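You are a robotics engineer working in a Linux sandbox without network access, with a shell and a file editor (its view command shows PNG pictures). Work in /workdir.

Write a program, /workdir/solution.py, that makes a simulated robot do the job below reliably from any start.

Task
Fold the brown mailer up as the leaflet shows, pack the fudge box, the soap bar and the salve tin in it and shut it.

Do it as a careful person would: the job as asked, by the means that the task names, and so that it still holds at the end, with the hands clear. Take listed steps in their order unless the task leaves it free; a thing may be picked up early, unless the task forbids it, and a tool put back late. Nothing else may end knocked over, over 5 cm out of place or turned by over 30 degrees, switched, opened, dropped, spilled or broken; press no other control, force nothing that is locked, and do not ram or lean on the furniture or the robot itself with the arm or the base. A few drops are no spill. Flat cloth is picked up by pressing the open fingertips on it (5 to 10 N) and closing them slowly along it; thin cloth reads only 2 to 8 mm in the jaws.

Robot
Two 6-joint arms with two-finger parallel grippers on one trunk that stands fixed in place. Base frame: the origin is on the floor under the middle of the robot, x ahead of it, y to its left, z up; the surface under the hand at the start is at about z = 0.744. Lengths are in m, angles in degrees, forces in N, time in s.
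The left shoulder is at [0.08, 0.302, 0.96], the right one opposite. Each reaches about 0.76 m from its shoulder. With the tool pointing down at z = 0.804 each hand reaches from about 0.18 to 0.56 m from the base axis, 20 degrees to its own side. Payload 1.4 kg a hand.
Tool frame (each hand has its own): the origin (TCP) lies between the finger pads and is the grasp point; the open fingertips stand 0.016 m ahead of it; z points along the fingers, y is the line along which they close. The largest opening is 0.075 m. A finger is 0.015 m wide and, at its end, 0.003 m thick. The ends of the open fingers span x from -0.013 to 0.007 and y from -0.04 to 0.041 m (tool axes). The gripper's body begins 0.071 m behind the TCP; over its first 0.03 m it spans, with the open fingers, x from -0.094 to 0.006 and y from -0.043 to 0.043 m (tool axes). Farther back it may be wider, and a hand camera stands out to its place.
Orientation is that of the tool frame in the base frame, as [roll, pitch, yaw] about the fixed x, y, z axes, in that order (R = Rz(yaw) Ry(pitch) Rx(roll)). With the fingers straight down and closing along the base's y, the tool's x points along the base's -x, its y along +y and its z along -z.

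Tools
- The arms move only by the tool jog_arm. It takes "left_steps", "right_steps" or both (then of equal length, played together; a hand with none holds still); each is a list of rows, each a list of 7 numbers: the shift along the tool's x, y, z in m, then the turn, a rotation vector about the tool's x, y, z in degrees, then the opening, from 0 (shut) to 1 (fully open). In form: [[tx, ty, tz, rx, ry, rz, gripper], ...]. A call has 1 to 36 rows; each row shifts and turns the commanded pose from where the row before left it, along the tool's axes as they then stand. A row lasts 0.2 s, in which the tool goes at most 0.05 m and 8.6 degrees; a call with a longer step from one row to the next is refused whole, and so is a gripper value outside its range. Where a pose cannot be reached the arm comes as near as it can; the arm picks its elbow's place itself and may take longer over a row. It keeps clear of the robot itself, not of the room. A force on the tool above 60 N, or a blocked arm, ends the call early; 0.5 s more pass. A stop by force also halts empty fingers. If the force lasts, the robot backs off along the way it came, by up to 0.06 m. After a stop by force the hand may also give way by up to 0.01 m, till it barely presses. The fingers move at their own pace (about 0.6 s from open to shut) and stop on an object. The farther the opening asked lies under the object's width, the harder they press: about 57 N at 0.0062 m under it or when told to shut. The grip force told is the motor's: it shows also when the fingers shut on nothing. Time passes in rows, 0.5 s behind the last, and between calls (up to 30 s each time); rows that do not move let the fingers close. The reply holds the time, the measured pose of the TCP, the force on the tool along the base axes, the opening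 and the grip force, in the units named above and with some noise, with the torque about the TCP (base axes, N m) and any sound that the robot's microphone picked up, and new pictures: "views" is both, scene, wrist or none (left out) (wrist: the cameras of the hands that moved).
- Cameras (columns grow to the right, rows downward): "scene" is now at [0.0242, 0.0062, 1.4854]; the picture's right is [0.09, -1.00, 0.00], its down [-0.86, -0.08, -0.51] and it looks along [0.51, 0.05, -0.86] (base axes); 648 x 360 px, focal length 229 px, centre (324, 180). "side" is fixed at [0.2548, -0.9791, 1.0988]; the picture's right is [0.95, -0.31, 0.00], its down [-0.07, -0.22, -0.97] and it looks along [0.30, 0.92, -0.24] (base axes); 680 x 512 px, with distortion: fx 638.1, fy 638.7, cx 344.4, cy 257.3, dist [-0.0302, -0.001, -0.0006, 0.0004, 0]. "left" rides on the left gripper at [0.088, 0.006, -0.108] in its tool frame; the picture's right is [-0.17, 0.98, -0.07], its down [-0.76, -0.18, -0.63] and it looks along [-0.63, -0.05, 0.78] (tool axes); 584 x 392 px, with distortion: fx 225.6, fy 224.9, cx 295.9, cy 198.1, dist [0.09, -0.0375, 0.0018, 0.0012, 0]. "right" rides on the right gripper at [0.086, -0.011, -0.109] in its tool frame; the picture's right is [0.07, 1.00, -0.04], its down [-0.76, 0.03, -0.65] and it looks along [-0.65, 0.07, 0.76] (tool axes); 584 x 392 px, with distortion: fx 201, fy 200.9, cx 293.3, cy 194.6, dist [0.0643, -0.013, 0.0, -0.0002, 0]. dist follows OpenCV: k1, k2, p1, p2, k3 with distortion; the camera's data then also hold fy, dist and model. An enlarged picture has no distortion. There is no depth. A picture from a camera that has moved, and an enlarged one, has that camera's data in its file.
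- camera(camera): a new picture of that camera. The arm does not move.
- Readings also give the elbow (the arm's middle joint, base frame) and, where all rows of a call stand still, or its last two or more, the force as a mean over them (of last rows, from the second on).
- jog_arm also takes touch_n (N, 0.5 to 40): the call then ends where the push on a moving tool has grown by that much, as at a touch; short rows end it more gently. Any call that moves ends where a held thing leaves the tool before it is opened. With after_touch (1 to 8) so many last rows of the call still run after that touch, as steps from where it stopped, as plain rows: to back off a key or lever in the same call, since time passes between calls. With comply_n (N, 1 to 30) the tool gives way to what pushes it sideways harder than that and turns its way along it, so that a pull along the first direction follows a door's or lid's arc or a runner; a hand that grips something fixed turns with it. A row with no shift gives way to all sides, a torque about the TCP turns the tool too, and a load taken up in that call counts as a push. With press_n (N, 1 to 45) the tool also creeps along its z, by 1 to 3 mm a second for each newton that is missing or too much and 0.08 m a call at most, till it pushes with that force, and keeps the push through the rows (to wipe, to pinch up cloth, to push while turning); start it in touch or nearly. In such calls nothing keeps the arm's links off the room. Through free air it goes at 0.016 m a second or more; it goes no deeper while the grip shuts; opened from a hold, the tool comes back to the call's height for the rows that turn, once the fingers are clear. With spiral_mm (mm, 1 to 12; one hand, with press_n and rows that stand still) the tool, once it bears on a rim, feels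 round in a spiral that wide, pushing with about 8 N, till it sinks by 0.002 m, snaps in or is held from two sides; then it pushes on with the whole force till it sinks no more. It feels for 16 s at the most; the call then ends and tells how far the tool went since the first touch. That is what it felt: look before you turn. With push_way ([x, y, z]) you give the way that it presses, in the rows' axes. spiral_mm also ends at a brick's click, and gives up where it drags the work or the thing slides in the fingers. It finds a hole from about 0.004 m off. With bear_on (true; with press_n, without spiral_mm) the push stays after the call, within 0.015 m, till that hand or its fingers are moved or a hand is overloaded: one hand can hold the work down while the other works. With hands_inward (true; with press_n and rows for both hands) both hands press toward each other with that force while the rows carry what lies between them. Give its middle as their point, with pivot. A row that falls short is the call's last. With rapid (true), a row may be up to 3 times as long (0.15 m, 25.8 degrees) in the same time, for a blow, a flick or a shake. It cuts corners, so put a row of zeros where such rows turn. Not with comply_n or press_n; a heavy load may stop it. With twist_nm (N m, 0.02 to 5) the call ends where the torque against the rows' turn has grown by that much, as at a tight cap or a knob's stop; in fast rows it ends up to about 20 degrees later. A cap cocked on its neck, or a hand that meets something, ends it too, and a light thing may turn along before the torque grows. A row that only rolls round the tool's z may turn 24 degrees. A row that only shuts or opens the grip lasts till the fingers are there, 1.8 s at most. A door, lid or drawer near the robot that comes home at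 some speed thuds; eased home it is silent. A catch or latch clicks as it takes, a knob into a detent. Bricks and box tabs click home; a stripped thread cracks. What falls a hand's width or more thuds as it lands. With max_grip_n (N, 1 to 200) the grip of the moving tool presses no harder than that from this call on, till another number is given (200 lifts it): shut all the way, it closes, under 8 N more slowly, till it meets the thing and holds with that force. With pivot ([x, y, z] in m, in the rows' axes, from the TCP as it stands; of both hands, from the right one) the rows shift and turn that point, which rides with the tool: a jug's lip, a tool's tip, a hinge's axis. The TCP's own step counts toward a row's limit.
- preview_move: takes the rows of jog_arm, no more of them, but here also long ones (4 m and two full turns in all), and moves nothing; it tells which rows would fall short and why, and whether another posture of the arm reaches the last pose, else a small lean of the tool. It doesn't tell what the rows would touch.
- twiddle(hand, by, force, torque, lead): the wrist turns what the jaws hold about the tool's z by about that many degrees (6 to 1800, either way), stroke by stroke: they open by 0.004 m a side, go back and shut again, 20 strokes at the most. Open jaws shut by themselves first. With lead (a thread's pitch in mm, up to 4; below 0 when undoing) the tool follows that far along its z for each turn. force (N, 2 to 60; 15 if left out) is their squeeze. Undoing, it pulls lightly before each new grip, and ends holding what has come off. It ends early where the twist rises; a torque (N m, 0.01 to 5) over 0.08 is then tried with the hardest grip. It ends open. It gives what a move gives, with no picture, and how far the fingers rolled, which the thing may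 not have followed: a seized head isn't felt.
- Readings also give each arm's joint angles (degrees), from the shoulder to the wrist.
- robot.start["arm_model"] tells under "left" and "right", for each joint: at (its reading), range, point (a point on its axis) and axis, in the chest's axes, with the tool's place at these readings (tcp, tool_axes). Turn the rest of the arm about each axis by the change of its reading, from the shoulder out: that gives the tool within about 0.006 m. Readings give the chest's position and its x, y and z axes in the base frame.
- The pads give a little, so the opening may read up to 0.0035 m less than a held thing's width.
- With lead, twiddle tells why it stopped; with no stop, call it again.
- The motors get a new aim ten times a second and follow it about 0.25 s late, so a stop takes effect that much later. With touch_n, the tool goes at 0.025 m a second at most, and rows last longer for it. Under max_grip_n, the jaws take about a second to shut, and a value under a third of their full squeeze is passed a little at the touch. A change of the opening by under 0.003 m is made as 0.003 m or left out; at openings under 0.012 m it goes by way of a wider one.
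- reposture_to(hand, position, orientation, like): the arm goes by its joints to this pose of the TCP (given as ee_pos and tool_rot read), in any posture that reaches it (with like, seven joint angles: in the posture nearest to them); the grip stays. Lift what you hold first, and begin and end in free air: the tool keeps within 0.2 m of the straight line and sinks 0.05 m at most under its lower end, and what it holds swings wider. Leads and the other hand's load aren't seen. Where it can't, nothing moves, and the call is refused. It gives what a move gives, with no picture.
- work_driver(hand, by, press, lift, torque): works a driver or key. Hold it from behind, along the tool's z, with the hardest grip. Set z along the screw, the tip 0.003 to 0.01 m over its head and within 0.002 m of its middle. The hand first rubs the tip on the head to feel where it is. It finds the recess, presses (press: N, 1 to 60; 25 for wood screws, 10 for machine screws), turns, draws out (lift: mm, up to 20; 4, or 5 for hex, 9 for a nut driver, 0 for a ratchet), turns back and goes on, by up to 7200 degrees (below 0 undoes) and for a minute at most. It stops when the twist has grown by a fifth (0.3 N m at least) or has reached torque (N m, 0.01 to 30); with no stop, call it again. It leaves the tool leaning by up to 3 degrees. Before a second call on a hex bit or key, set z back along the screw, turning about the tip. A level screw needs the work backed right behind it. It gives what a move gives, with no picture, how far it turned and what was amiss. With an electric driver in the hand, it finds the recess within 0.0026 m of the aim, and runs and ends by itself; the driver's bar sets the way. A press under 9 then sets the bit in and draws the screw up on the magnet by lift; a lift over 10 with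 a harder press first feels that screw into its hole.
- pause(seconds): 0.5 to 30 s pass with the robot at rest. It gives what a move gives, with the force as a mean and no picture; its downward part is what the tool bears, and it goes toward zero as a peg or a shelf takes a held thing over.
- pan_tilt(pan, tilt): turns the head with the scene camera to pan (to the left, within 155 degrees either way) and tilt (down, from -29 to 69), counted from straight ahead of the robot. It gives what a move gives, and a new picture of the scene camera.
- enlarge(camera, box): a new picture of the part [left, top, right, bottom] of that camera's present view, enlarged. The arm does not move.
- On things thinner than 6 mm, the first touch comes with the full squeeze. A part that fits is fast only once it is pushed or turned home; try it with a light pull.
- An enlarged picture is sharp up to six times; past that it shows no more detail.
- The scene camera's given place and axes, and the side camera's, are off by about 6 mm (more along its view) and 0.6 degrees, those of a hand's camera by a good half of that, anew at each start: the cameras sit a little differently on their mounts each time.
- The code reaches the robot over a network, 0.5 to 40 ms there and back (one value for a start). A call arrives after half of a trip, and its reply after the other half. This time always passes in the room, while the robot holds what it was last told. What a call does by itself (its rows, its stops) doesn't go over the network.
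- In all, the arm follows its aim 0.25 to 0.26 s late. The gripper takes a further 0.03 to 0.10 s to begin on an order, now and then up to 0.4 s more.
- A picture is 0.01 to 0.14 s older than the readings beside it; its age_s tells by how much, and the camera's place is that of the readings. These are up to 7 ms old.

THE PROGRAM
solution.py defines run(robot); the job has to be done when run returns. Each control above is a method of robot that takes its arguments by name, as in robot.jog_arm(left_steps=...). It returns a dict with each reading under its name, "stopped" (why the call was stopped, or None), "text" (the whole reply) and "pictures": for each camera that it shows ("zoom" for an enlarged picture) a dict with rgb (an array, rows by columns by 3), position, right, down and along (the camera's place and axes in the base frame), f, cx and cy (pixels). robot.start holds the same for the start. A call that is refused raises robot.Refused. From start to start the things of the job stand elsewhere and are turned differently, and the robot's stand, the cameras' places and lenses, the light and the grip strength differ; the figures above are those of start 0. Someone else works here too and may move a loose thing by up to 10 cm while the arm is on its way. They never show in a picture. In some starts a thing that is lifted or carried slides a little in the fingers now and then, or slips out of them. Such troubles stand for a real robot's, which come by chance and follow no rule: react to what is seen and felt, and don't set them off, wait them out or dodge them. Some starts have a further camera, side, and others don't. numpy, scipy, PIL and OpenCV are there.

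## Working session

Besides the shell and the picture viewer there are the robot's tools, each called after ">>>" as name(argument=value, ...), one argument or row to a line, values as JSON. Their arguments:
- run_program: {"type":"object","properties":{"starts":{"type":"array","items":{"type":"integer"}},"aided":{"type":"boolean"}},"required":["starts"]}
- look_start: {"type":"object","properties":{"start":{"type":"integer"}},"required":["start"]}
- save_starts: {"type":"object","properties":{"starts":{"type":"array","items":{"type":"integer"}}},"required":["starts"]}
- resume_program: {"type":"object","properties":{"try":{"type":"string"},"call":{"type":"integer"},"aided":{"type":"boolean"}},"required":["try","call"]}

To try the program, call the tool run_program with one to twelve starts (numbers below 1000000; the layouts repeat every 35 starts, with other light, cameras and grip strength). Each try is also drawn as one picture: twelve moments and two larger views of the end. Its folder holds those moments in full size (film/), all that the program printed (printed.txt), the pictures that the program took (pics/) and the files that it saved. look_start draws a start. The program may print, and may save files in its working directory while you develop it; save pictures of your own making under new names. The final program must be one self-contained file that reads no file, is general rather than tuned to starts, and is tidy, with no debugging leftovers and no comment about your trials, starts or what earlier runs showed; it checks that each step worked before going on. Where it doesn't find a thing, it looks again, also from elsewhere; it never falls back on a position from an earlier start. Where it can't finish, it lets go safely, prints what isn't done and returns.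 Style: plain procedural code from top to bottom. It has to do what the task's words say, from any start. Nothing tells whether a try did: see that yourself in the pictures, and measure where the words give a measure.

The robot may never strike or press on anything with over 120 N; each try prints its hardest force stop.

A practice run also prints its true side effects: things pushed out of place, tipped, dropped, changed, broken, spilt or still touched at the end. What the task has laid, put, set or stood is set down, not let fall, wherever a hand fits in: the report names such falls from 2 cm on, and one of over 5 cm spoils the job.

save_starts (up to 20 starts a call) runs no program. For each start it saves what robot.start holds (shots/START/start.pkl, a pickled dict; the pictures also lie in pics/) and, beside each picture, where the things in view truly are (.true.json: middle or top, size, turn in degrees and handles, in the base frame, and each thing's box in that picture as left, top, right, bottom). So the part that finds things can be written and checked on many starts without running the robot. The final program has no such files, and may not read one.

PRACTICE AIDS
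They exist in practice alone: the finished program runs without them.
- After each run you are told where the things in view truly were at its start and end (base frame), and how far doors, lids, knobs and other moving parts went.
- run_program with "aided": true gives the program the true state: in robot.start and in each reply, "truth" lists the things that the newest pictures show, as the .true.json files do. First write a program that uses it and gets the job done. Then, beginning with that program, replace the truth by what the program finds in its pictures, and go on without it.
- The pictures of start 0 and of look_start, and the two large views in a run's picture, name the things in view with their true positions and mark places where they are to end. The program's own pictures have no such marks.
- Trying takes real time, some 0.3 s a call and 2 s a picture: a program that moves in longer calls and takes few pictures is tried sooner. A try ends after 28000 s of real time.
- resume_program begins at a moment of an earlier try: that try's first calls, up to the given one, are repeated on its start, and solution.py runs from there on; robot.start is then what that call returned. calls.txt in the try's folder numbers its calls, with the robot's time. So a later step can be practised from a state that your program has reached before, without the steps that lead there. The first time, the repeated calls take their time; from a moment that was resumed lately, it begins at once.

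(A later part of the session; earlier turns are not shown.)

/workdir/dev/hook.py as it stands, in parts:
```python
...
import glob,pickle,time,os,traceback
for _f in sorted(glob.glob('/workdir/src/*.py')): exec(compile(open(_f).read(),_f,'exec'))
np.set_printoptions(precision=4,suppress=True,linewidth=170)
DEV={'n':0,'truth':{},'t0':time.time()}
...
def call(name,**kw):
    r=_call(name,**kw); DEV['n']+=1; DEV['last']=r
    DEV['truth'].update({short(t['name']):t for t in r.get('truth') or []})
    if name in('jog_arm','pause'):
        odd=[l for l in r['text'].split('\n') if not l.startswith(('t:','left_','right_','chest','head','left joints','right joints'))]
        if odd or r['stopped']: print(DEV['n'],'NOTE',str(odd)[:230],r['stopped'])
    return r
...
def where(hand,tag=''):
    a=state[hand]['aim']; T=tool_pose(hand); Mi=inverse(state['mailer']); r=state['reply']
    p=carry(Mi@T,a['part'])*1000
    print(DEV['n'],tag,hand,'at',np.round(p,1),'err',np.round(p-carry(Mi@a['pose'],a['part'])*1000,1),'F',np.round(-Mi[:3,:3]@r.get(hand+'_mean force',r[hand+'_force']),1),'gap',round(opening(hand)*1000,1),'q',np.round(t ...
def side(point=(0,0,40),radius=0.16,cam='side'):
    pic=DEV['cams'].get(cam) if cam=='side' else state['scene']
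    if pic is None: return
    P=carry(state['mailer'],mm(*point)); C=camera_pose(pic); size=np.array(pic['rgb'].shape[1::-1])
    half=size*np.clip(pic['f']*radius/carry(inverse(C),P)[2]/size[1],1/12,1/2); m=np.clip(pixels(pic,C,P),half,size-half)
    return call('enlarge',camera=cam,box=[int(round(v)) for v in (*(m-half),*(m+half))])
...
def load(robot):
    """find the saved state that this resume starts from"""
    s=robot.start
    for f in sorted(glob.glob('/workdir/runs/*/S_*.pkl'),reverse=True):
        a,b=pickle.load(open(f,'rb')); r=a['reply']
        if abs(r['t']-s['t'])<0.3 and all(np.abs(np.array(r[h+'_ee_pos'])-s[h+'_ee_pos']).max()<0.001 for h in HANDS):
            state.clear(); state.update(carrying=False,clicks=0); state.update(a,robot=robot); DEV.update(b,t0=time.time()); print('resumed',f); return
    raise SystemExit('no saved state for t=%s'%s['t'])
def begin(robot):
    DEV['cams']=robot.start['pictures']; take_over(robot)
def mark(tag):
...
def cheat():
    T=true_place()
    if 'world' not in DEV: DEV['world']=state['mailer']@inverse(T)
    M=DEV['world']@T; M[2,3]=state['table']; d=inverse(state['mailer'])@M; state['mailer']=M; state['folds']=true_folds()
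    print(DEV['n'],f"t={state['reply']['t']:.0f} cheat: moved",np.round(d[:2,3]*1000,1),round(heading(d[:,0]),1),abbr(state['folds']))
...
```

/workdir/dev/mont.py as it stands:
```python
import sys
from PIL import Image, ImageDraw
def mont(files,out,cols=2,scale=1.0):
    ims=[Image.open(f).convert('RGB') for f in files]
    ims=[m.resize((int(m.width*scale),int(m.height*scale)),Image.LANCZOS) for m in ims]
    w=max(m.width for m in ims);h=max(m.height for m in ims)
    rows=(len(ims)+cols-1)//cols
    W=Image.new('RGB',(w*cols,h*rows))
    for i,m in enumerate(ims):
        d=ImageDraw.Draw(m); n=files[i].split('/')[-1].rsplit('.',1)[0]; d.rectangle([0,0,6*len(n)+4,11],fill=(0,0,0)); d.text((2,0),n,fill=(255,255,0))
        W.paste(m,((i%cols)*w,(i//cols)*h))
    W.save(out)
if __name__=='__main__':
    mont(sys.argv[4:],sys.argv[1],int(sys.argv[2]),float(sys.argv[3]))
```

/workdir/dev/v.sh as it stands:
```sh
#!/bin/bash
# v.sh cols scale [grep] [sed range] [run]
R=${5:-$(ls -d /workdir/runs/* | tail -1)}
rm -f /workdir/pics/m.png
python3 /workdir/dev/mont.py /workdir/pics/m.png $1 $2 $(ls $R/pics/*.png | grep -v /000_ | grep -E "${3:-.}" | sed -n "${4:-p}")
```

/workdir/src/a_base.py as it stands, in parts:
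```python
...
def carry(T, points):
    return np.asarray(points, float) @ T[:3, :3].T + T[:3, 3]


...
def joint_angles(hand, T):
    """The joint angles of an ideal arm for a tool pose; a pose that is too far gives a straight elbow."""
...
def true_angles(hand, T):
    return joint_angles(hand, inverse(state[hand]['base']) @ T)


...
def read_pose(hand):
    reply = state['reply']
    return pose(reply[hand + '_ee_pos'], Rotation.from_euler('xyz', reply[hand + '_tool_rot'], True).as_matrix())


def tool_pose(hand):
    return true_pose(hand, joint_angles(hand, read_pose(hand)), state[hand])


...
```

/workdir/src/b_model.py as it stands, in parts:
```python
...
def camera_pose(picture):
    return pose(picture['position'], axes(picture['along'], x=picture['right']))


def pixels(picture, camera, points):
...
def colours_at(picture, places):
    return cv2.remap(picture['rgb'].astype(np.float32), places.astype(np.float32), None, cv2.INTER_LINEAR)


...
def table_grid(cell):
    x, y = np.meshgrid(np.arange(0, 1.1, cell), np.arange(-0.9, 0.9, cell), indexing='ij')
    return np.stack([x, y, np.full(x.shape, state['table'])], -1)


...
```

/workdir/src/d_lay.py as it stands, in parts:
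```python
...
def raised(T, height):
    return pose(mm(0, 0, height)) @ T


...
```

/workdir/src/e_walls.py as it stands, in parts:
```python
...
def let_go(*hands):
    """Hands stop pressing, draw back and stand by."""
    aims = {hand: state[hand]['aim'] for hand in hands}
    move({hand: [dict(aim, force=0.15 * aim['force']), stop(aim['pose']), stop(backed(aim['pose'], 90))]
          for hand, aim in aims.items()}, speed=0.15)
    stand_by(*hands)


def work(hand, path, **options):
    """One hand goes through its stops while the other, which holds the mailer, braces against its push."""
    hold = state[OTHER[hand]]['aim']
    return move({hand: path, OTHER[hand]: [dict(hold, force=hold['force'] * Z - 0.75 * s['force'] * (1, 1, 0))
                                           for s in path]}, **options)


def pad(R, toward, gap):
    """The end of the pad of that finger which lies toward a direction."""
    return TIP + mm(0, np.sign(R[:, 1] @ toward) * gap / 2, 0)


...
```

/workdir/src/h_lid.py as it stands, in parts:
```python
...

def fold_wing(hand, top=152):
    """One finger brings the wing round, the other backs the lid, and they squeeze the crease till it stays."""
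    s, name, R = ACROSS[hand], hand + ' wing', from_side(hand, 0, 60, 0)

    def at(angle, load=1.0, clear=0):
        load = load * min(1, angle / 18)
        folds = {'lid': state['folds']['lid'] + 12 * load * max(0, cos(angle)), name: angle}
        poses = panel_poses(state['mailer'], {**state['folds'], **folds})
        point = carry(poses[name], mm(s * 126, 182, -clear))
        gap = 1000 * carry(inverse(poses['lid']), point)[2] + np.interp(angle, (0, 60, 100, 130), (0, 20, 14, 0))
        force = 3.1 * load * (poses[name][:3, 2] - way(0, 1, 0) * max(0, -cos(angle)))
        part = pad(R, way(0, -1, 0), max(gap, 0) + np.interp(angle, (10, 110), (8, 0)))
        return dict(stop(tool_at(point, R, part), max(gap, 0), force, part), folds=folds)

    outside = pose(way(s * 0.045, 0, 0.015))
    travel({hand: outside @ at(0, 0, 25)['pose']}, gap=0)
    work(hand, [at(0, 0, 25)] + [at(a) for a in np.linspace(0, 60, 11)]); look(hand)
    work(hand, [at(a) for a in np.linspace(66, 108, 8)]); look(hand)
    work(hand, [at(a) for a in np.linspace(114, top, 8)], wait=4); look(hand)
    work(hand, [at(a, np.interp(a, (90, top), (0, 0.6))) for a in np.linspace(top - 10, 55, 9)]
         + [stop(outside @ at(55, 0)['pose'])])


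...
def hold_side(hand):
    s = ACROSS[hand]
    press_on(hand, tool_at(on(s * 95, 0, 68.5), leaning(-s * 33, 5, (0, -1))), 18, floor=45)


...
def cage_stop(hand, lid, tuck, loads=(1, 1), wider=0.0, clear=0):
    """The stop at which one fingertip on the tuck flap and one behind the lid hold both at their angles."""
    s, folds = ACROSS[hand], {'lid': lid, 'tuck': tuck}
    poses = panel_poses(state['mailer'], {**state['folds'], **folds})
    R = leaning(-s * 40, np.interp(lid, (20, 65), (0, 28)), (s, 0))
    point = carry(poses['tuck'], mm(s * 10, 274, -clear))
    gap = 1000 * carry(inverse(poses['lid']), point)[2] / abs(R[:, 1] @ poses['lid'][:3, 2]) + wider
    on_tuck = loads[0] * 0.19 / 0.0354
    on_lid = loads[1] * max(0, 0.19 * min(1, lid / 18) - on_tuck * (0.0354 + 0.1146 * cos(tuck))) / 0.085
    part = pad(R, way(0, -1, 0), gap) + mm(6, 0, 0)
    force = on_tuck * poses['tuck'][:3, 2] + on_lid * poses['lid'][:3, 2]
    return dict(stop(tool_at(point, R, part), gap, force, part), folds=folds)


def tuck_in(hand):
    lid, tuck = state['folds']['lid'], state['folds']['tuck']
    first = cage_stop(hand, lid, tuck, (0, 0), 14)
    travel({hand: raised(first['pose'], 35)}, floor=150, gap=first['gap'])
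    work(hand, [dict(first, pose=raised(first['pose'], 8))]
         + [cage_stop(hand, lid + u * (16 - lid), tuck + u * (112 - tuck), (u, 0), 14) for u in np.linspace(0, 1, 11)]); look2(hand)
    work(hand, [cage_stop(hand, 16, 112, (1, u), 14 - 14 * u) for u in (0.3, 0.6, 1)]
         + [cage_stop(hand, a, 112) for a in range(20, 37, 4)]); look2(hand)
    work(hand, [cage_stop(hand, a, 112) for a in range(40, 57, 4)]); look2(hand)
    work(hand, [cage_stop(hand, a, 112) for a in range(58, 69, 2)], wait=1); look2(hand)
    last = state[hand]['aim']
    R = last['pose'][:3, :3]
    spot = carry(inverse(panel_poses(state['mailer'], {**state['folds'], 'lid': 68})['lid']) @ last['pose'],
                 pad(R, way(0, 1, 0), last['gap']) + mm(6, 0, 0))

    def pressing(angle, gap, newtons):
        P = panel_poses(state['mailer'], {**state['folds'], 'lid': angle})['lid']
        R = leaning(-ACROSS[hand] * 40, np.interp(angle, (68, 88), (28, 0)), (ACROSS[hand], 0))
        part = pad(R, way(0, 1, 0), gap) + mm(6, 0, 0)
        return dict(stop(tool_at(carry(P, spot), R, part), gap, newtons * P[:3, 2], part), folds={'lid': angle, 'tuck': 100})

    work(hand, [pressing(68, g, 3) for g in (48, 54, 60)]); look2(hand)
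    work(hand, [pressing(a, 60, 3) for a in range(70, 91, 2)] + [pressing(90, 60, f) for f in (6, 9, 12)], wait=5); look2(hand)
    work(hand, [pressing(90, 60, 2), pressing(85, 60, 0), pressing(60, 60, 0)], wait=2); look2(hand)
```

>>> resume_program(
  try="082_start8",
  call=235,
  aided=true,
)

```text
start 8: the program ran to its end; ended at 519 s after 71 calls; force stops 0; side effects: none; picture: runs/086_start8/film.png
truly, at the start (base frame, m): brown mailer middle [0.368, 0.042, 0.74], turned 1.0 degrees; fudge box middle [0.269, 0.498, 0.75], turned 164.0 degrees; brown mailer inside top [0.368, 0.046, 0.742], turned 1.0 degrees; soap bar middle [0.511, 0.309, 0.749], turned 45.0 degrees; salve tin middle [0.492, -0.259, 0.748], turned 139.0 degrees; brown mailer left front ear middle [0.248, -0.05, 0.74], turned to -0.0 degrees (shut 90.0, open 0.0); brown mailer left outer wall middle [0.237, 0.04, 0.74], turned to -0.0 degrees (shut 90.0, open 0.0); brown mailer front wall middle [0.369, -0.049, 0.74], turned to 0.0 degrees (shut 90.0, open 0.0); brown mailer left wall top middle [0.201, 0.039, 0.74], turned to -0.0 degrees (shut 90.0, open 0.0); brown mailer left inner wall middle [0.166, 0.038, 0.74], turned to -0.0 degrees (shut 90.0, open 0.0); brown mailer left back ear middle [0.245, 0.13, 0.74], turned to 0.0 degrees (shut 90.0, open 0.0); brown mailer lid middle [0.364, 0.223, 0.74], turned to -0.0 degrees (shut 90.0, open 0.0); brown mailer back wall middle [0.366, 0.134, 0.74], turned to -0.0 degrees (shut 90.0, open 0.0); brown mailer left lid wing middle [0.253, 0.222, 0.74], turned to 0.0 degrees (shut 90.0, open 0.0); brown mailer tuck flap middle [0.363, 0.31, 0.74], turned to -0.0 degrees (shut 90.0, open 0.0); brown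 mailer right front ear middle [0.491, -0.046, 0.74], turned to -0.0 degrees (shut 90.0, open 0.0)
truly, at the end (base frame, m): brown mailer middle [0.333, -0.033, 0.74], turned -95.0 degrees; fudge box middle [0.269, 0.498, 0.75], turned 164.0 degrees; brown mailer inside top [0.337, -0.033, 0.742], turned -95.0 degrees; soap bar middle [0.525, 0.309, 0.749], turned 51.0 degrees; salve tin middle [0.486, -0.271, 0.748], turned 142.0 degrees; brown mailer right lid wing middle [0.341, -0.119, 0.853], turned to 93.5 degrees (shut 90.0, open 0.0); brown mailer right wall top middle [0.324, -0.128, 0.806], turned to 79.2 degrees (shut 90.0, open 0.0); brown mailer right outer wall middle [0.324, -0.131, 0.773], turned to 89.7 degrees (shut 90.0, open 0.0); brown mailer right inner wall middle [0.325, -0.124, 0.775], turned to 100.1 degrees (shut 90.0, open 0.0); brown mailer left lid wing middle [0.357, 0.051, 0.853], turned to 93.5 degrees (shut 90.0, open 0.0); brown mailer left wall top middle [0.341, 0.062, 0.806], turned to 81.8 degrees (shut 90.0, open 0.0); brown mailer left outer wall middle [0.342, 0.065, 0.773], turned to 89.6 degrees (shut 90.0, open 0.0); brown mailer left inner wall middle [0.341, 0.058, 0.774], turned to 97.5 degrees (shut 90.0, open 0.0); brown mailer left front ear middle [0.309, 0.065, 0.771], turned to 89.5 degrees (shut 90.0, open 0.0); brown mailer tuck flap middle [0.325, -0.032, 0.91], turned to 78.6 degrees (shut 90.0, open 0.0); brown mailer lid middle [0.372, -0.036, 0.86], turned to 17.5 degrees (shut 90.0, open 0.0)
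truly, parts that move: brown mailer left front ear turns from 90 (shut) to 0 (open) degrees: -0 at the start, -0 to 89.5 on the way, 89.5 at the end; brown mailer left outer wall turns from 90 (shut) to 0 (open) degrees: -0 at the start, -0 to 90.4 on the way, 89.6 at the end; brown mailer front wall turns from 90 (shut) to 0 (open) degrees: 0 at the start, 0 to 91.2 on the way, 90.6 at the end; brown mailer left wall top turns from 90 (shut) to 0 (open) degrees: -0 at the start, -0 to 81.8 on the way, 81.8 at the end; brown mailer left inner wall turns from 90 (shut) to 0 (open) degrees: -0 at the start, -0 to 97.7 on the way, 97.5 at the end; brown mailer left back ear turns from 90 (shut) to 0 (open) degrees: 0 at the start, 0 to 0 on the way, 0 at the end; brown mailer lid turns from 90 (shut) to 0 (open) degrees: -0 at the start, -3.3 to 38.3 on the way, 17.5 at the end; brown mailer back wall turns from 90 (shut) to 0 (open) degrees: -0 at the start, -0 to 91.2 on the way, 91.2 at the end
resumed /workdir/runs/082_start8/S_box.pkl
246 t=424 cheat: moved [ 0.8 -0.7] -0.2 lfe=90 low=90 fw=91 lwt=82 liw=98 lbe=90 l=-2 bw=90 t=11 rfe=90 rbe=90 rw=94 row=90 rwt=79 riw=100
257 t=452 cheat: moved [-1.3 -1.6] -0.1 lfe=90 low=90 fw=91 lwt=82 liw=98 lbe=90 l=-3 bw=90 lw=94 t=11 rfe=90 rbe=90 rw=94 row=90 rwt=79 riw=100
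SAVED w2 at call 258 t=454 real=138
263  right at [  0.7   9.8 159.8] err [ 0.7  0.6 -3.3] F [ 0.1  1.3 -2.8] gap 0.0 q [ 66.  30. 124. -27. 151. -57.]
     l=8 bw=89 lw=94 t=114 rw=94
268 t=473 cheat: moved [ 0.3 -0.1] 0.1 lfe=90 low=90 fw=91 lwt=82 liw=98 lbe=90 l=2 bw=89 lw=94 t=63 rfe=90 rbe=90 rw=94 row=90 rwt=79 riw=100
SAVED bent at call 269 t=474 real=172
271  right at [ 11.4  14.4 156.7] err [ 1.4 14.2  0. ] F [ 2.1 -2.4 -4.6] gap 50.6 q [ 31.  24.  95.  35.  59. -51.]
     l=8 bw=90 lw=94 t=125 rw=94
275  right at [ 10.9 -12.8 135.9] err [ 0.9 14.3  5. ] F [ 0.2 -0.6 -2.6] gap 37.5 q [ 36.  13. 117.  14.  66. -49.]
     l=22 bw=91 lw=94 t=127 rw=94
279  right at [  8.9 -18.3 113.7] err [-1.1 25.5 16.4] F [ 1.5 -1.2 -4. ] gap 40.5 q [ 41.   9. 133. -10.  77. -50.]
     l=30 bw=91 lw=94 t=136 rw=94
283  right at [  7.3 -17.1  97.5] err [-2.7 30.9 22.3] F [-1.2  0.8 -4.3] gap 45.3 q [ 44.  12. 140. -23.  82. -51.]
     l=33 bw=91 lw=94 t=135 rw=94
287  right at [  7.   10.8 116.9] err [-3.  19.  20.5] F [-0.2 -5.4 -3.9] gap 61.4 q [ 45.  12. 141. -24.  81. -50.]
     l=38 bw=91 lw=94 t=106 rw=94
292  right at [  7.8  28.4 107.3] err [-2.2 42.7 38.5] F [ -4.7   3.4 -23.9] gap 61.0 q [ 36.  18. 121.   6.  64. -47.]
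     l=24 bw=89 lw=94 t=113 rw=94
296 NOTE ['stopped in row 9 (right hand): the held thing left the tool; the commanded pose is now the measured one'] stopped in row 9 (right hand): the held thing left the tool; the commanded pose is now the measured one
299  right at [  9.    9.9 119.1] err [-1.  13.2 13.6] F [-2.3 -0.1 -2.8] gap 60.0 q [ 45.  11. 140. -20.  81. -49.]
     l=31 bw=91 lw=94 t=88 rw=94
306 t=519 cheat: moved [ 23.  -58.7] -3.4 lfe=90 low=90 fw=91 lwt=82 liw=98 lbe=90 l=18 bw=91 lw=94 t=79 rfe=90 rbe=90 rw=94 row=90 rwt=79 riw=100
```

```bash
cd /workdir && bash dev/v.sh 3 0.6 zoom
```

```text
(no output)
```

View /workdir/pics/m.png

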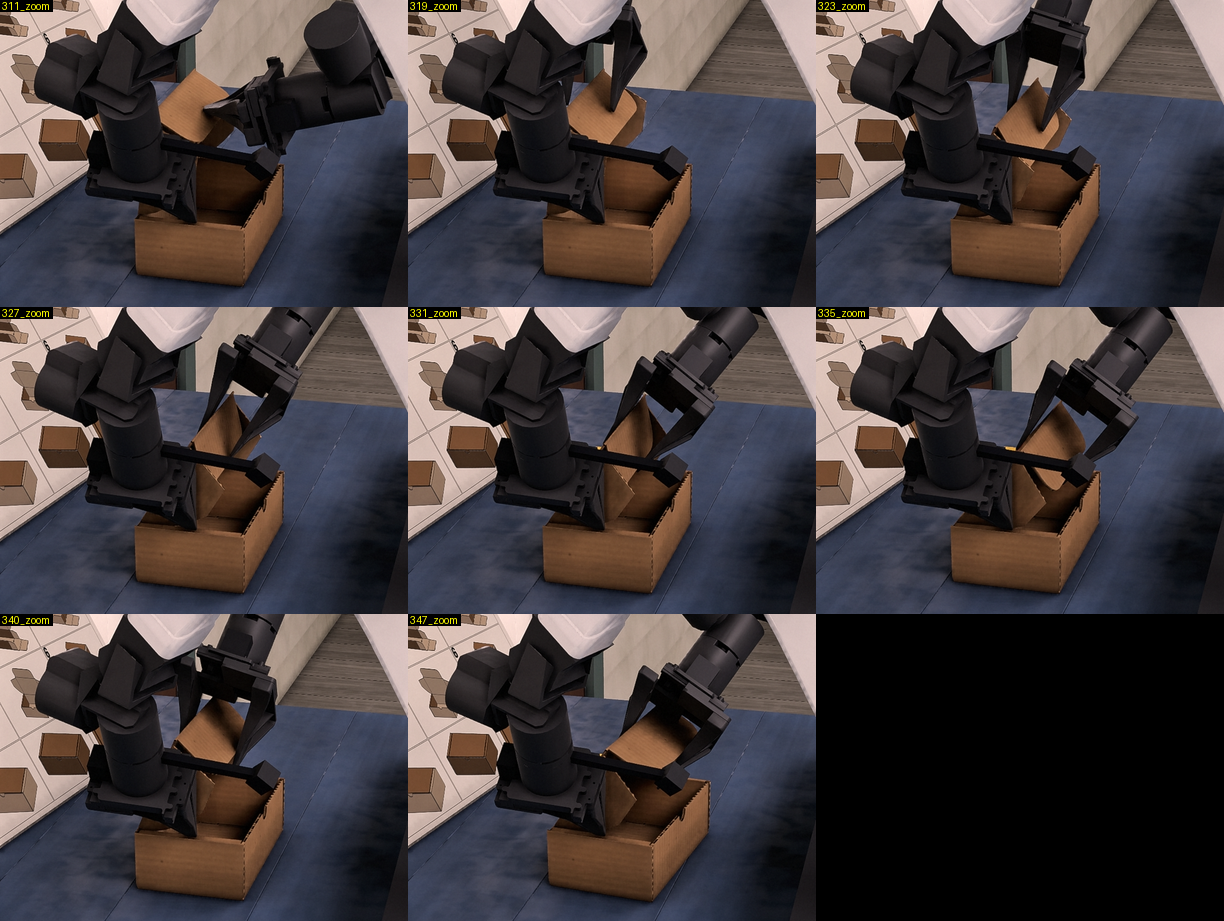

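```bash
cd /workdir && cat > solution.py <<'EOF'
exec(open('/workdir/dev/hook.py').read())
_l2=look2
def look2(h):
    _l2(h); side((-40,20,110),0.12,'scene'); where('left')
    print('   dq',np.round(joint_angles(h,state[h]['order'])-joint_angles(h,read_pose(h)),2),'plan-act',np.round(true_angles(h,state[h]['aim']['pose'])-true_angles(h,tool_pose(h)),2),'M',state['reply'][h+'_moment'])
    DEV['k']=DEV.get('k',0)+1
    if DEV['k']==3: raise SystemExit
def run(robot):
    load(robot); DEV['trace']=0
    try: tuck_in('right')
    except SystemExit: pass
EOF
```

```text
(no output)
```

>>> resume_program(
  try="086_start8",
  call=269,
  aided=true,
)

```text
start 8: the program ran to its end; ended at 486 s after 16 calls; force stops 0; side effects: farm box lid is still touched; farm box flap is still touched; farm box left roll is still touched; picture: runs/087_start8/film.png
truly, at the start (base frame, m): brown mailer middle [0.368, 0.042, 0.74], turned 1.0 degrees; fudge box middle [0.269, 0.498, 0.75], turned 164.0 degrees; brown mailer inside top [0.368, 0.046, 0.742], turned 1.0 degrees; soap bar middle [0.511, 0.309, 0.749], turned 45.0 degrees; salve tin middle [0.492, -0.259, 0.748], turned 139.0 degrees; brown mailer left front ear middle [0.248, -0.05, 0.74], turned to -0.0 degrees (shut 90.0, open 0.0); brown mailer left outer wall middle [0.237, 0.04, 0.74], turned to -0.0 degrees (shut 90.0, open 0.0); brown mailer front wall middle [0.369, -0.049, 0.74], turned to 0.0 degrees (shut 90.0, open 0.0); brown mailer left wall top middle [0.201, 0.039, 0.74], turned to -0.0 degrees (shut 90.0, open 0.0); brown mailer left inner wall middle [0.166, 0.038, 0.74], turned to -0.0 degrees (shut 90.0, open 0.0); brown mailer left back ear middle [0.245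, 0.13, 0.74], turned to 0.0 degrees (shut 90.0, open 0.0); brown mailer lid middle [0.364, 0.223, 0.74], turned to -0.0 degrees (shut 90.0, open 0.0); brown mailer back wall middle [0.366, 0.134, 0.74], turned to -0.0 degrees (shut 90.0, open 0.0); brown mailer left lid wing middle [0.253, 0.222, 0.74], turned to 0.0 degrees (shut 90.0, open 0.0); brown mailer tuck flap middle [0.363, 0.31, 0.74], turned to -0.0 degrees (shut 90.0, open 0.0); brown mailer right front ear middle [0.491, -0.046, 0.74], turned to -0.0 degrees (shut 90.0, open 0.0)
truly, at the end (base frame, m): brown mailer middle [0.392, -0.012, 0.74], turned -92.0 degrees; fudge box middle [0.269, 0.498, 0.75], turned 164.0 degrees; brown mailer inside top [0.396, -0.012, 0.742], turned -92.0 degrees; soap bar middle [0.525, 0.309, 0.749], turned 51.0 degrees; brown mailer left wall top middle [0.395, 0.083, 0.806], turned to 81.7 degrees (shut 90.0, open 0.0); brown mailer tuck flap middle [0.384, -0.011, 0.875], turned to 135.7 degrees (shut 90.0, open 0.0); brown mailer left lid wing middle [0.402, 0.074, 0.843], turned to 93.6 degrees (shut 90.0, open 0.0); brown mailer lid middle [0.42, -0.013, 0.855], turned to 29.7 degrees (shut 90.0, open 0.0); brown mailer left outer wall middle [0.395, 0.087, 0.773], turned to 90.2 degrees (shut 90.0, open 0.0); brown mailer left inner wall middle [0.395, 0.079, 0.774], turned to 97.6 degrees (shut 90.0, open 0.0); brown mailer right lid wing middle [0.397, -0.097, 0.843], turned to 93.6 degrees (shut 90.0, open 0.0); brown mailer right wall top middle [0.389, -0.107, 0.806], turned to 79.2 degrees (shut 90.0, open 0.0); brown mailer front wall middle [0.333, -0.01, 0.773], turned to 90.6 degrees (shut 90.0, open 0.0); brown mailer back wall middle [0.45, -0.013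, 0.773], turned to 91.2 degrees (shut 90.0, open 0.0); brown mailer right inner wall middle [0.389, -0.103, 0.775], turned to 100.0 degrees (shut 90.0, open 0.0); brown mailer right outer wall middle [0.389, -0.11, 0.773], turned to 89.7 degrees (shut 90.0, open 0.0)
truly, parts that move: brown mailer left front ear turns from 90 (shut) to 0 (open) degrees: -0 at the start, -0 to -0 on the way, -0 at the end; brown mailer left outer wall turns from 90 (shut) to 0 (open) degrees: -0 at the start, -0 to 90.4 on the way, 90.2 at the end; brown mailer front wall turns from 90 (shut) to 0 (open) degrees: 0 at the start, 0 to 91.2 on the way, 90.6 at the end; brown mailer left wall top turns from 90 (shut) to 0 (open) degrees: -0 at the start, -0 to 81.7 on the way, 81.7 at the end; brown mailer left inner wall turns from 90 (shut) to 0 (open) degrees: -0 at the start, -0 to 97.7 on the way, 97.6 at the end; brown mailer left back ear turns from 90 (shut) to 0 (open) degrees: 0 at the start, 0 to 0 on the way, 0 at the end; brown mailer lid turns from 90 (shut) to 0 (open) degrees: -0 at the start, -3.3 to 29.7 on the way, 29.7 at the end; brown mailer back wall turns from 90 (shut) to 0 (open) degrees: -0 at the start, -0 to 91.2 on the way, 91.2 at the end
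resumed /workdir/runs/086_start8/S_bent.pkl
271  right at [ 12.3  14.6 156.9] err [ 2.3 14.4  0.3] F [ 0.3  2.8 -2.5] gap 50.6 q [ 30.  24.  95.  35.  58. -51.]
     l=9 bw=90 lw=94 t=124 rw=94
275  left at [-94.9  -2.9  64. ] err [ 0.4 -3.1 -4.5] F [ -0.4  -2.7 -18.4] gap 0.0 q [ 18.  34. 107.  26.  60.  22.]
   dq [ 0.1   0.92  0.56 -0.7   3.05 -0.57] plan-act [ 0.64  0.06 -0.07  2.23 -1.52  0.58] M [0.0, 0.2, -0.06]
276  right at [ 11.1 -13.4 134.7] err [ 1.1 13.6  3.8] F [-0.5  0.3 -2.7] gap 37.0 q [ 36.  13. 117.  14.  66. -49.]
     l=23 bw=91 lw=94 t=128 rw=94
280  left at [-94.6  -1.2  64.5] err [ 0.8 -1.4 -4. ] F [  1.2  -1.7 -18.8] gap 0.0 q [ 18.  34. 107.  25.  60.  22.]
   dq [ 0.23  1.15  0.64  2.26  1.93 -0.04] plan-act [ 0.56  0.35 -0.3   2.42 -1.56  0.55] M [0.07, 0.05, 0.03]
281  right at [  9.1 -18.2 113.3] err [-0.9 25.6 16. ] F [ 0.3 -0.5 -3.3] gap 40.7 q [ 42.  10. 133. -10.  77. -49.]
     l=30 bw=91 lw=94 t=136 rw=94
285  left at [-95.1  -3.2  63.5] err [ 0.2 -3.4 -5. ] F [ -0.   -3.2 -19. ] gap 0.0 q [ 18.  34. 107.  26.  60.  22.]
   dq [ 0.23  0.96  1.06  2.33  0.73 -0.31] plan-act [ 0.88  0.62  0.67  3.26 -3.15  0.94] M [0.01, 0.08, 0.03]
```

```bash
cd /workdir && bash dev/v.sh 2 0.9 zoom
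```

```text
(no output)
```

View /workdir/pics/m.png

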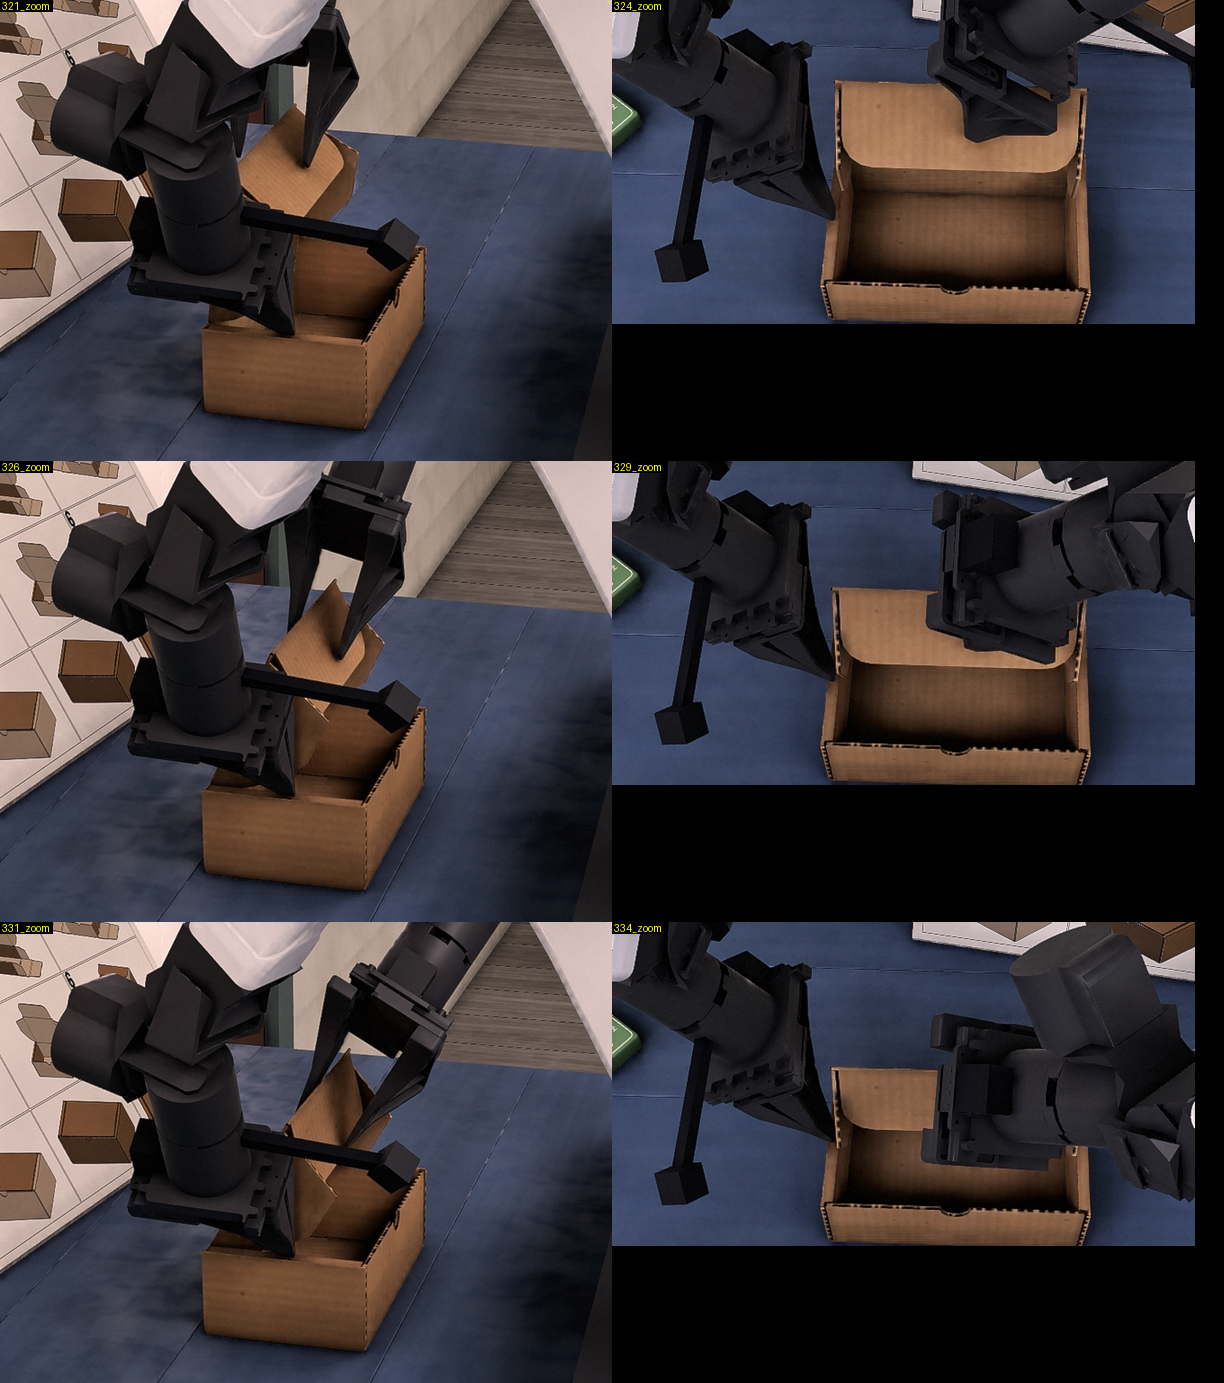

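```bash
cd /workdir && python3 - <<'EOF'
s=open('src/e_walls.py').read()
s=s.replace('''def pad(R, toward, gap):''','''def lag(hand):
    """The way from where the working part of a hand is to where it should be."""
    aim = state[hand]['aim']
    return carry(aim['pose'], aim['part']) - carry(tool_pose(hand), aim['part'])


def steer(hand, path, size):
    """Work along a path a few stops at a time, and each time push by as much more as the hand lags."""
    extra = np.zeros(3)
    for i in range(0, len(path), size):
        work(hand, [dict(s, force=s['force'] + extra) for s in path[i:i + size]])
        extra = np.clip(extra + 110 * lag(hand), -4, 4)
        look2(hand); print('    ', path[i:i + size][-1]['folds'], np.round(state['mailer'][:3, :3].T @ extra, 1))


def pad(R, toward, gap):''')
open('src/e_walls.py','w').write(s)
s=open('src/h_lid.py').read()
s=s.replace("loads[0] * 0.19 / 0.0354","loads[0] * 0.12 / 0.0354").replace("0.19 * min(1, lid / 18)","0.26 * min(1, lid / 18)")
i=s.index("    work(hand, [dict(first, pose=raised"); j=s.index("    last = state[hand]['aim']")
s=s[:i]+'''    steer(hand, [dict(first, pose=raised(first['pose'], 8))]
          + [cage_stop(hand, lid + u * (16 - lid), tuck + u * (112 - tuck), (u, u * u), 14 * (1 - u * u)) for u in np.linspace(0, 1, 9)]
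          + [cage_stop(hand, a, 112) for a in (*range(20, 57, 4), 59, 62, 64, 66, 68)], 5)
'''+s[j:]
open('src/h_lid.py','w').write(s)
EOF
cat > solution.py <<'EOF'
exec(open('/workdir/dev/hook.py').read())
def run(robot):
    load(robot); DEV['trace']=0
    tuck_in('right'); let_go(*HANDS); call('pause',seconds=10); cheat()
EOF
```

```text
(no output)
```

>>> resume_program(
  try="086_start8",
  call=269,
  aided=true,
)

```text
start 8: the program ran to its end; ended at 515 s after 38 calls; force stops 0; side effects: none; picture: runs/088_start8/film.png
truly, at the start (base frame, m): brown mailer middle [0.368, 0.042, 0.74], turned 1.0 degrees; fudge box middle [0.269, 0.498, 0.75], turned 164.0 degrees; brown mailer inside top [0.368, 0.046, 0.742], turned 1.0 degrees; soap bar middle [0.511, 0.309, 0.749], turned 45.0 degrees; salve tin middle [0.492, -0.259, 0.748], turned 139.0 degrees; brown mailer left front ear middle [0.248, -0.05, 0.74], turned to -0.0 degrees (shut 90.0, open 0.0); brown mailer left outer wall middle [0.237, 0.04, 0.74], turned to -0.0 degrees (shut 90.0, open 0.0); brown mailer front wall middle [0.369, -0.049, 0.74], turned to 0.0 degrees (shut 90.0, open 0.0); brown mailer left wall top middle [0.201, 0.039, 0.74], turned to -0.0 degrees (shut 90.0, open 0.0); brown mailer left inner wall middle [0.166, 0.038, 0.74], turned to -0.0 degrees (shut 90.0, open 0.0); brown mailer left back ear middle [0.245, 0.13, 0.74], turned to 0.0 degrees (shut 90.0, open 0.0); brown mailer lid middle [0.364, 0.223, 0.74], turned to -0.0 degrees (shut 90.0, open 0.0); brown mailer back wall middle [0.366, 0.134, 0.74], turned to -0.0 degrees (shut 90.0, open 0.0); brown mailer left lid wing middle [0.253, 0.222, 0.74], turned to 0.0 degrees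 (shut 90.0, open 0.0); brown mailer tuck flap middle [0.363, 0.31, 0.74], turned to -0.0 degrees (shut 90.0, open 0.0); brown mailer right front ear middle [0.491, -0.046, 0.74], turned to -0.0 degrees (shut 90.0, open 0.0)
truly, at the end (base frame, m): brown mailer middle [0.392, -0.012, 0.74], turned -92.0 degrees; fudge box middle [0.269, 0.498, 0.75], turned 164.0 degrees; brown mailer inside top [0.396, -0.012, 0.742], turned -92.0 degrees; soap bar middle [0.525, 0.309, 0.749], turned 51.0 degrees; salve tin middle [0.486, -0.271, 0.748], turned 142.0 degrees; brown mailer left wall top middle [0.395, 0.083, 0.806], turned to 81.7 degrees (shut 90.0, open 0.0); brown mailer right wall top middle [0.389, -0.107, 0.806], turned to 79.2 degrees (shut 90.0, open 0.0); brown mailer left outer wall middle [0.395, 0.086, 0.773], turned to 89.6 degrees (shut 90.0, open 0.0); brown mailer left inner wall middle [0.395, 0.079, 0.774], turned to 97.6 degrees (shut 90.0, open 0.0); brown mailer left lid wing middle [0.395, 0.073, 0.779], turned to 93.6 degrees (shut 90.0, open 0.0); brown mailer right outer wall middle [0.389, -0.111, 0.773], turned to 89.7 degrees (shut 90.0, open 0.0); brown mailer right inner wall middle [0.389, -0.104, 0.775], turned to 100.1 degrees (shut 90.0, open 0.0); brown mailer right lid wing middle [0.39, -0.098, 0.779], turned to 93.6 degrees (shut 90.0, open 0.0); brown mailer right back ear middle [0.421, -0.108, 0.771], turned to 89.5 degrees (shut 90.0, open 0.0); brown mailer lid middle [0.392, -0.012, 0.803], turned to 91.2 degrees (shut 90.0, open 0.0); brown mailer front wall middle [0.333, -0.011, 0.773], turned to 89.3 degrees (shut 90.0, open 0.0)
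truly, parts that move: brown mailer left front ear turns from 90 (shut) to 0 (open) degrees: -0 at the start, -0 to -0 on the way, -0 at the end; brown mailer left outer wall turns from 90 (shut) to 0 (open) degrees: -0 at the start, -0 to 90.4 on the way, 89.6 at the end; brown mailer front wall turns from 90 (shut) to 0 (open) degrees: 0 at the start, 0 to 90.7 on the way, 89.3 at the end; brown mailer left wall top turns from 90 (shut) to 0 (open) degrees: -0 at the start, -0 to 81.7 on the way, 81.7 at the end; brown mailer left inner wall turns from 90 (shut) to 0 (open) degrees: -0 at the start, -0 to 97.6 on the way, 97.6 at the end; brown mailer left back ear turns from 90 (shut) to 0 (open) degrees: 0 at the start, 0 to 0 on the way, 0 at the end; brown mailer lid turns from 90 (shut) to 0 (open) degrees: -0 at the start, -0 to 91.2 on the way, 91.2 at the end; brown mailer back wall turns from 90 (shut) to 0 (open) degrees: -0 at the start, -0 to 91 on the way, 91 at the end
resumed /workdir/runs/086_start8/S_bent.pkl
271  right at [  8.9  10.  184.2] err [-1.1 -0.8  1.4] F [ 0.7 -1.3 -2.5] gap 49.5 q [ 30.  25.  88.  44.  56. -51.]
     l=6 bw=90 lw=94 t=84 rw=94
     {'lid': np.float64(7.375000000000001), 'tuck': np.float64(81.625)} [ 0.1  0.1 -0.2]
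275  right at [  9.9  -6.3 159.5] err [-0.1 -6.5  2.8] F [ 2.1 -2.4 -4.5] gap 36.8 q [ 31.  22.  97.  37.  56. -50.]
     l=17 bw=91 lw=94 t=107 rw=94
     {'lid': np.float64(16.0), 'tuck': np.float64(112.0)} [ 0.1  0.8 -0.5]
279  right at [ 10.9 -27.3 134.8] err [ 0.9 -0.3  3.9] F [ 0.6 -1.1 -5.2] gap 36.8 q [ 36.  13. 117.  17.  64. -48.]
     l=33 bw=91 lw=94 t=113 rw=94
     {'lid': 36, 'tuck': 112} [ 0.   0.8 -0.9]
283  right at [ 11.8 -41.9 100.3] err [1.8 1.9 2.9] F [ 1.5  2.2 -6.7] gap 41.2 q [ 42.   9. 134.  -6.  75. -49.]
     l=51 bw=91 lw=94 t=117 rw=94
     {'lid': 56, 'tuck': 112} [-0.2  0.6 -1.2]
287  right at [ 12.3 -51.2  72.1] err [ 2.3 -3.2 -3.1] F [ 0.4  3.4 -4.8] gap 44.9 q [ 45.  13. 141. -19.  79. -50.]
     l=72 bw=91 lw=94 t=107 rw=94
     {'lid': 68, 'tuck': 112} [-0.4  1.  -0.9]
291  right at [ 11.3 -14.7  90.7] err [ 1.3 -6.6 -5.6] F [ 0.8 -2.  -2.2] gap 60.3 q [ 46.  12. 142. -19.  78. -48.]
     l=72 bw=91 lw=94 t=103 rw=94
296  right at [ 14.7 -18.8  64.1] err [ 4.7 -4.5 -4.6] F [ -0.2   0.7 -12.6] gap 60.0 q [ 37.  22. 123.  10.  59. -44.]
     l=91 bw=91 lw=94 t=88 rw=94
300  right at [ 11.6  -4.6 104.7] err [ 1.6 -1.3 -0.8] F [ 0.7 -1.3  0.9] gap 60.0 q [ 45.  11. 141. -17.  79. -49.]
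     l=91 bw=91 lw=94 t=88 rw=94
307 t=515 cheat: moved [ 0.6 -1.2] 0.1 lfe=90 low=90 fw=89 lwt=82 liw=98 lbe=90 l=91 bw=91 lw=94 t=88 rfe=90 rbe=90 rw=94 row=90 rwt=79 riw=100
```

```bash
cd /workdir && bash dev/v.sh 4 0.5 zoom
```

```text
(no output)
```

View /workdir/pics/m.png

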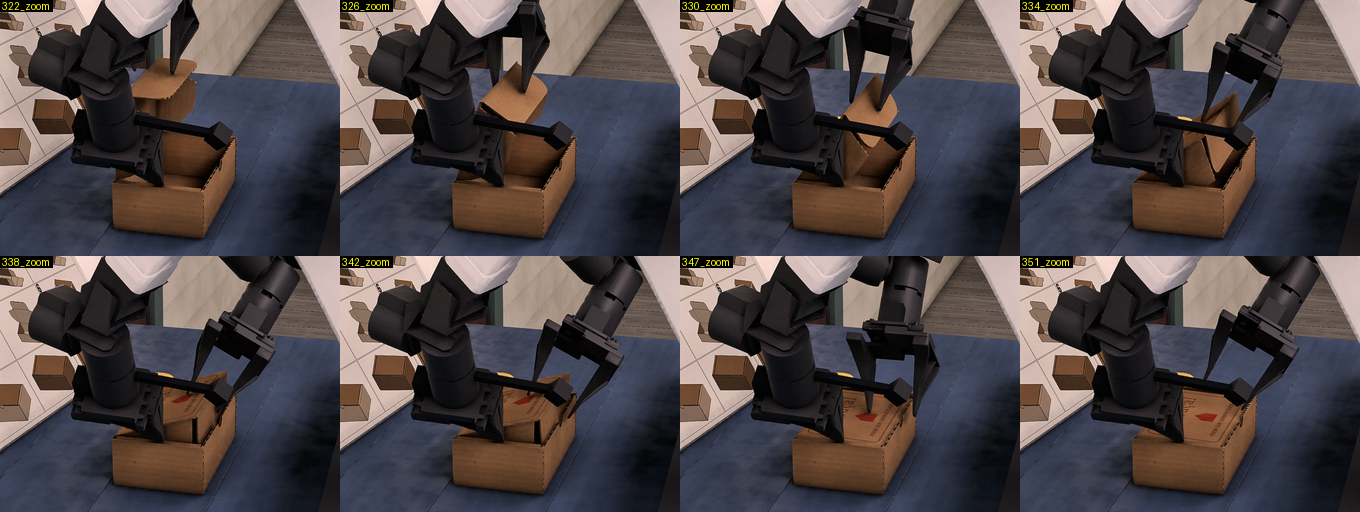

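```bash
cd /workdir
sed -i 's/def fold_wing(hand, top=152)/def fold_wing(hand, top=160)/' src/h_lid.py
ls shots | tr '\n' ' '; ls shots/3 shots/3/pics; python3 - <<'EOF'
import json
d=json.load(open('/workdir/shots/3/pics/000_scene.true.json'))
for t in (d if isinstance(d,list) else d['things']):
    if 'mailer' not in t['name']: print(t)
EOF
cat > dev/lay1.py <<'EOF'
import glob,pickle,json,sys
for _f in sorted(glob.glob('/workdir/src/*.py')): exec(open(_f).read())
state['table']=0.744
ims=[]
for n in range(35):
    s=pickle.load(open(f'/workdir/shots/{n}/start.pkl','rb')); p=s['pictures']['scene']
    g=table_grid(0.006); im=colours_at(p,pixels(p,camera_pose(p),g))[::-1,::-1].astype(np.uint8).copy()
    H,W=im.shape[:2]; P=lambda x,y:(int(W-1-(y+0.9)/0.006),int(H-1-x/0.006))
    cv2.circle(im,P(0.41,0.03),int(0.3/0.006),(255,255,0),1)
    T={}
    for f in glob.glob(f'/workdir/shots/{n}/pics/*.true.json'):
        d=json.load(open(f)); T.update({t['name']:t for t in (d if isinstance(d,list) else d['things'])})
    for k,t in T.items():
        if 'mailer' not in k: cv2.circle(im,P(*t['centre'][:2]),9,(255,0,0),1)
    cv2.putText(im,str(n),(3,14),0,0.5,(255,255,0),1); ims.append(im[10:-15])
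ims.append(ims[0]*0)
cv2.imwrite('/workdir/pics/m.png',np.vstack([np.hstack(ims[i:i+5]) for i in range(0,35,5)])[...,::-1])
EOF
python3 dev/lay1.py
```

```text
0 1 10 11 12 13 14 15 16 17 18 19 2 20 21 22 23 24 25 26 27 28 29 3 30 31 32 33 34 4 5 6 7 8 9 shots/3:
pics
start.pkl

shots/3/pics:
000_left.json
000_left.png
000_left.true.json
000_right.json
000_right.png
000_right.true.json
000_scene.json
000_scene.png
000_scene.true.json
000_side.json
000_side.png
000_side.true.json
{'name': 'fudge box', 'centre': [0.306, 0.292, 0.754], 'size': [0.097, 0.045, 0.019], 'yaw': -124.0, 'tilt': 0, 'foot_top_z': [0.745, 0.764], 'box': [218, 185, 252, 214]}
{'name': 'soap bar', 'centre': [0.461, -0.218, 0.754], 'size': [0.071, 0.046, 0.019], 'yaw': 106.0, 'tilt': 0, 'foot_top_z': [0.745, 0.764], 'box': [395, 156, 408, 171]}
{'name': 'salve tin', 'centre': [0.421, 0.283, 0.755], 'size': [0.051, 0.051, 0.019], 'yaw': 140.0, 'tilt': 0, 'foot_top_z': [0.745, 0.764], 'box': [237, 159, 253, 175]}
```

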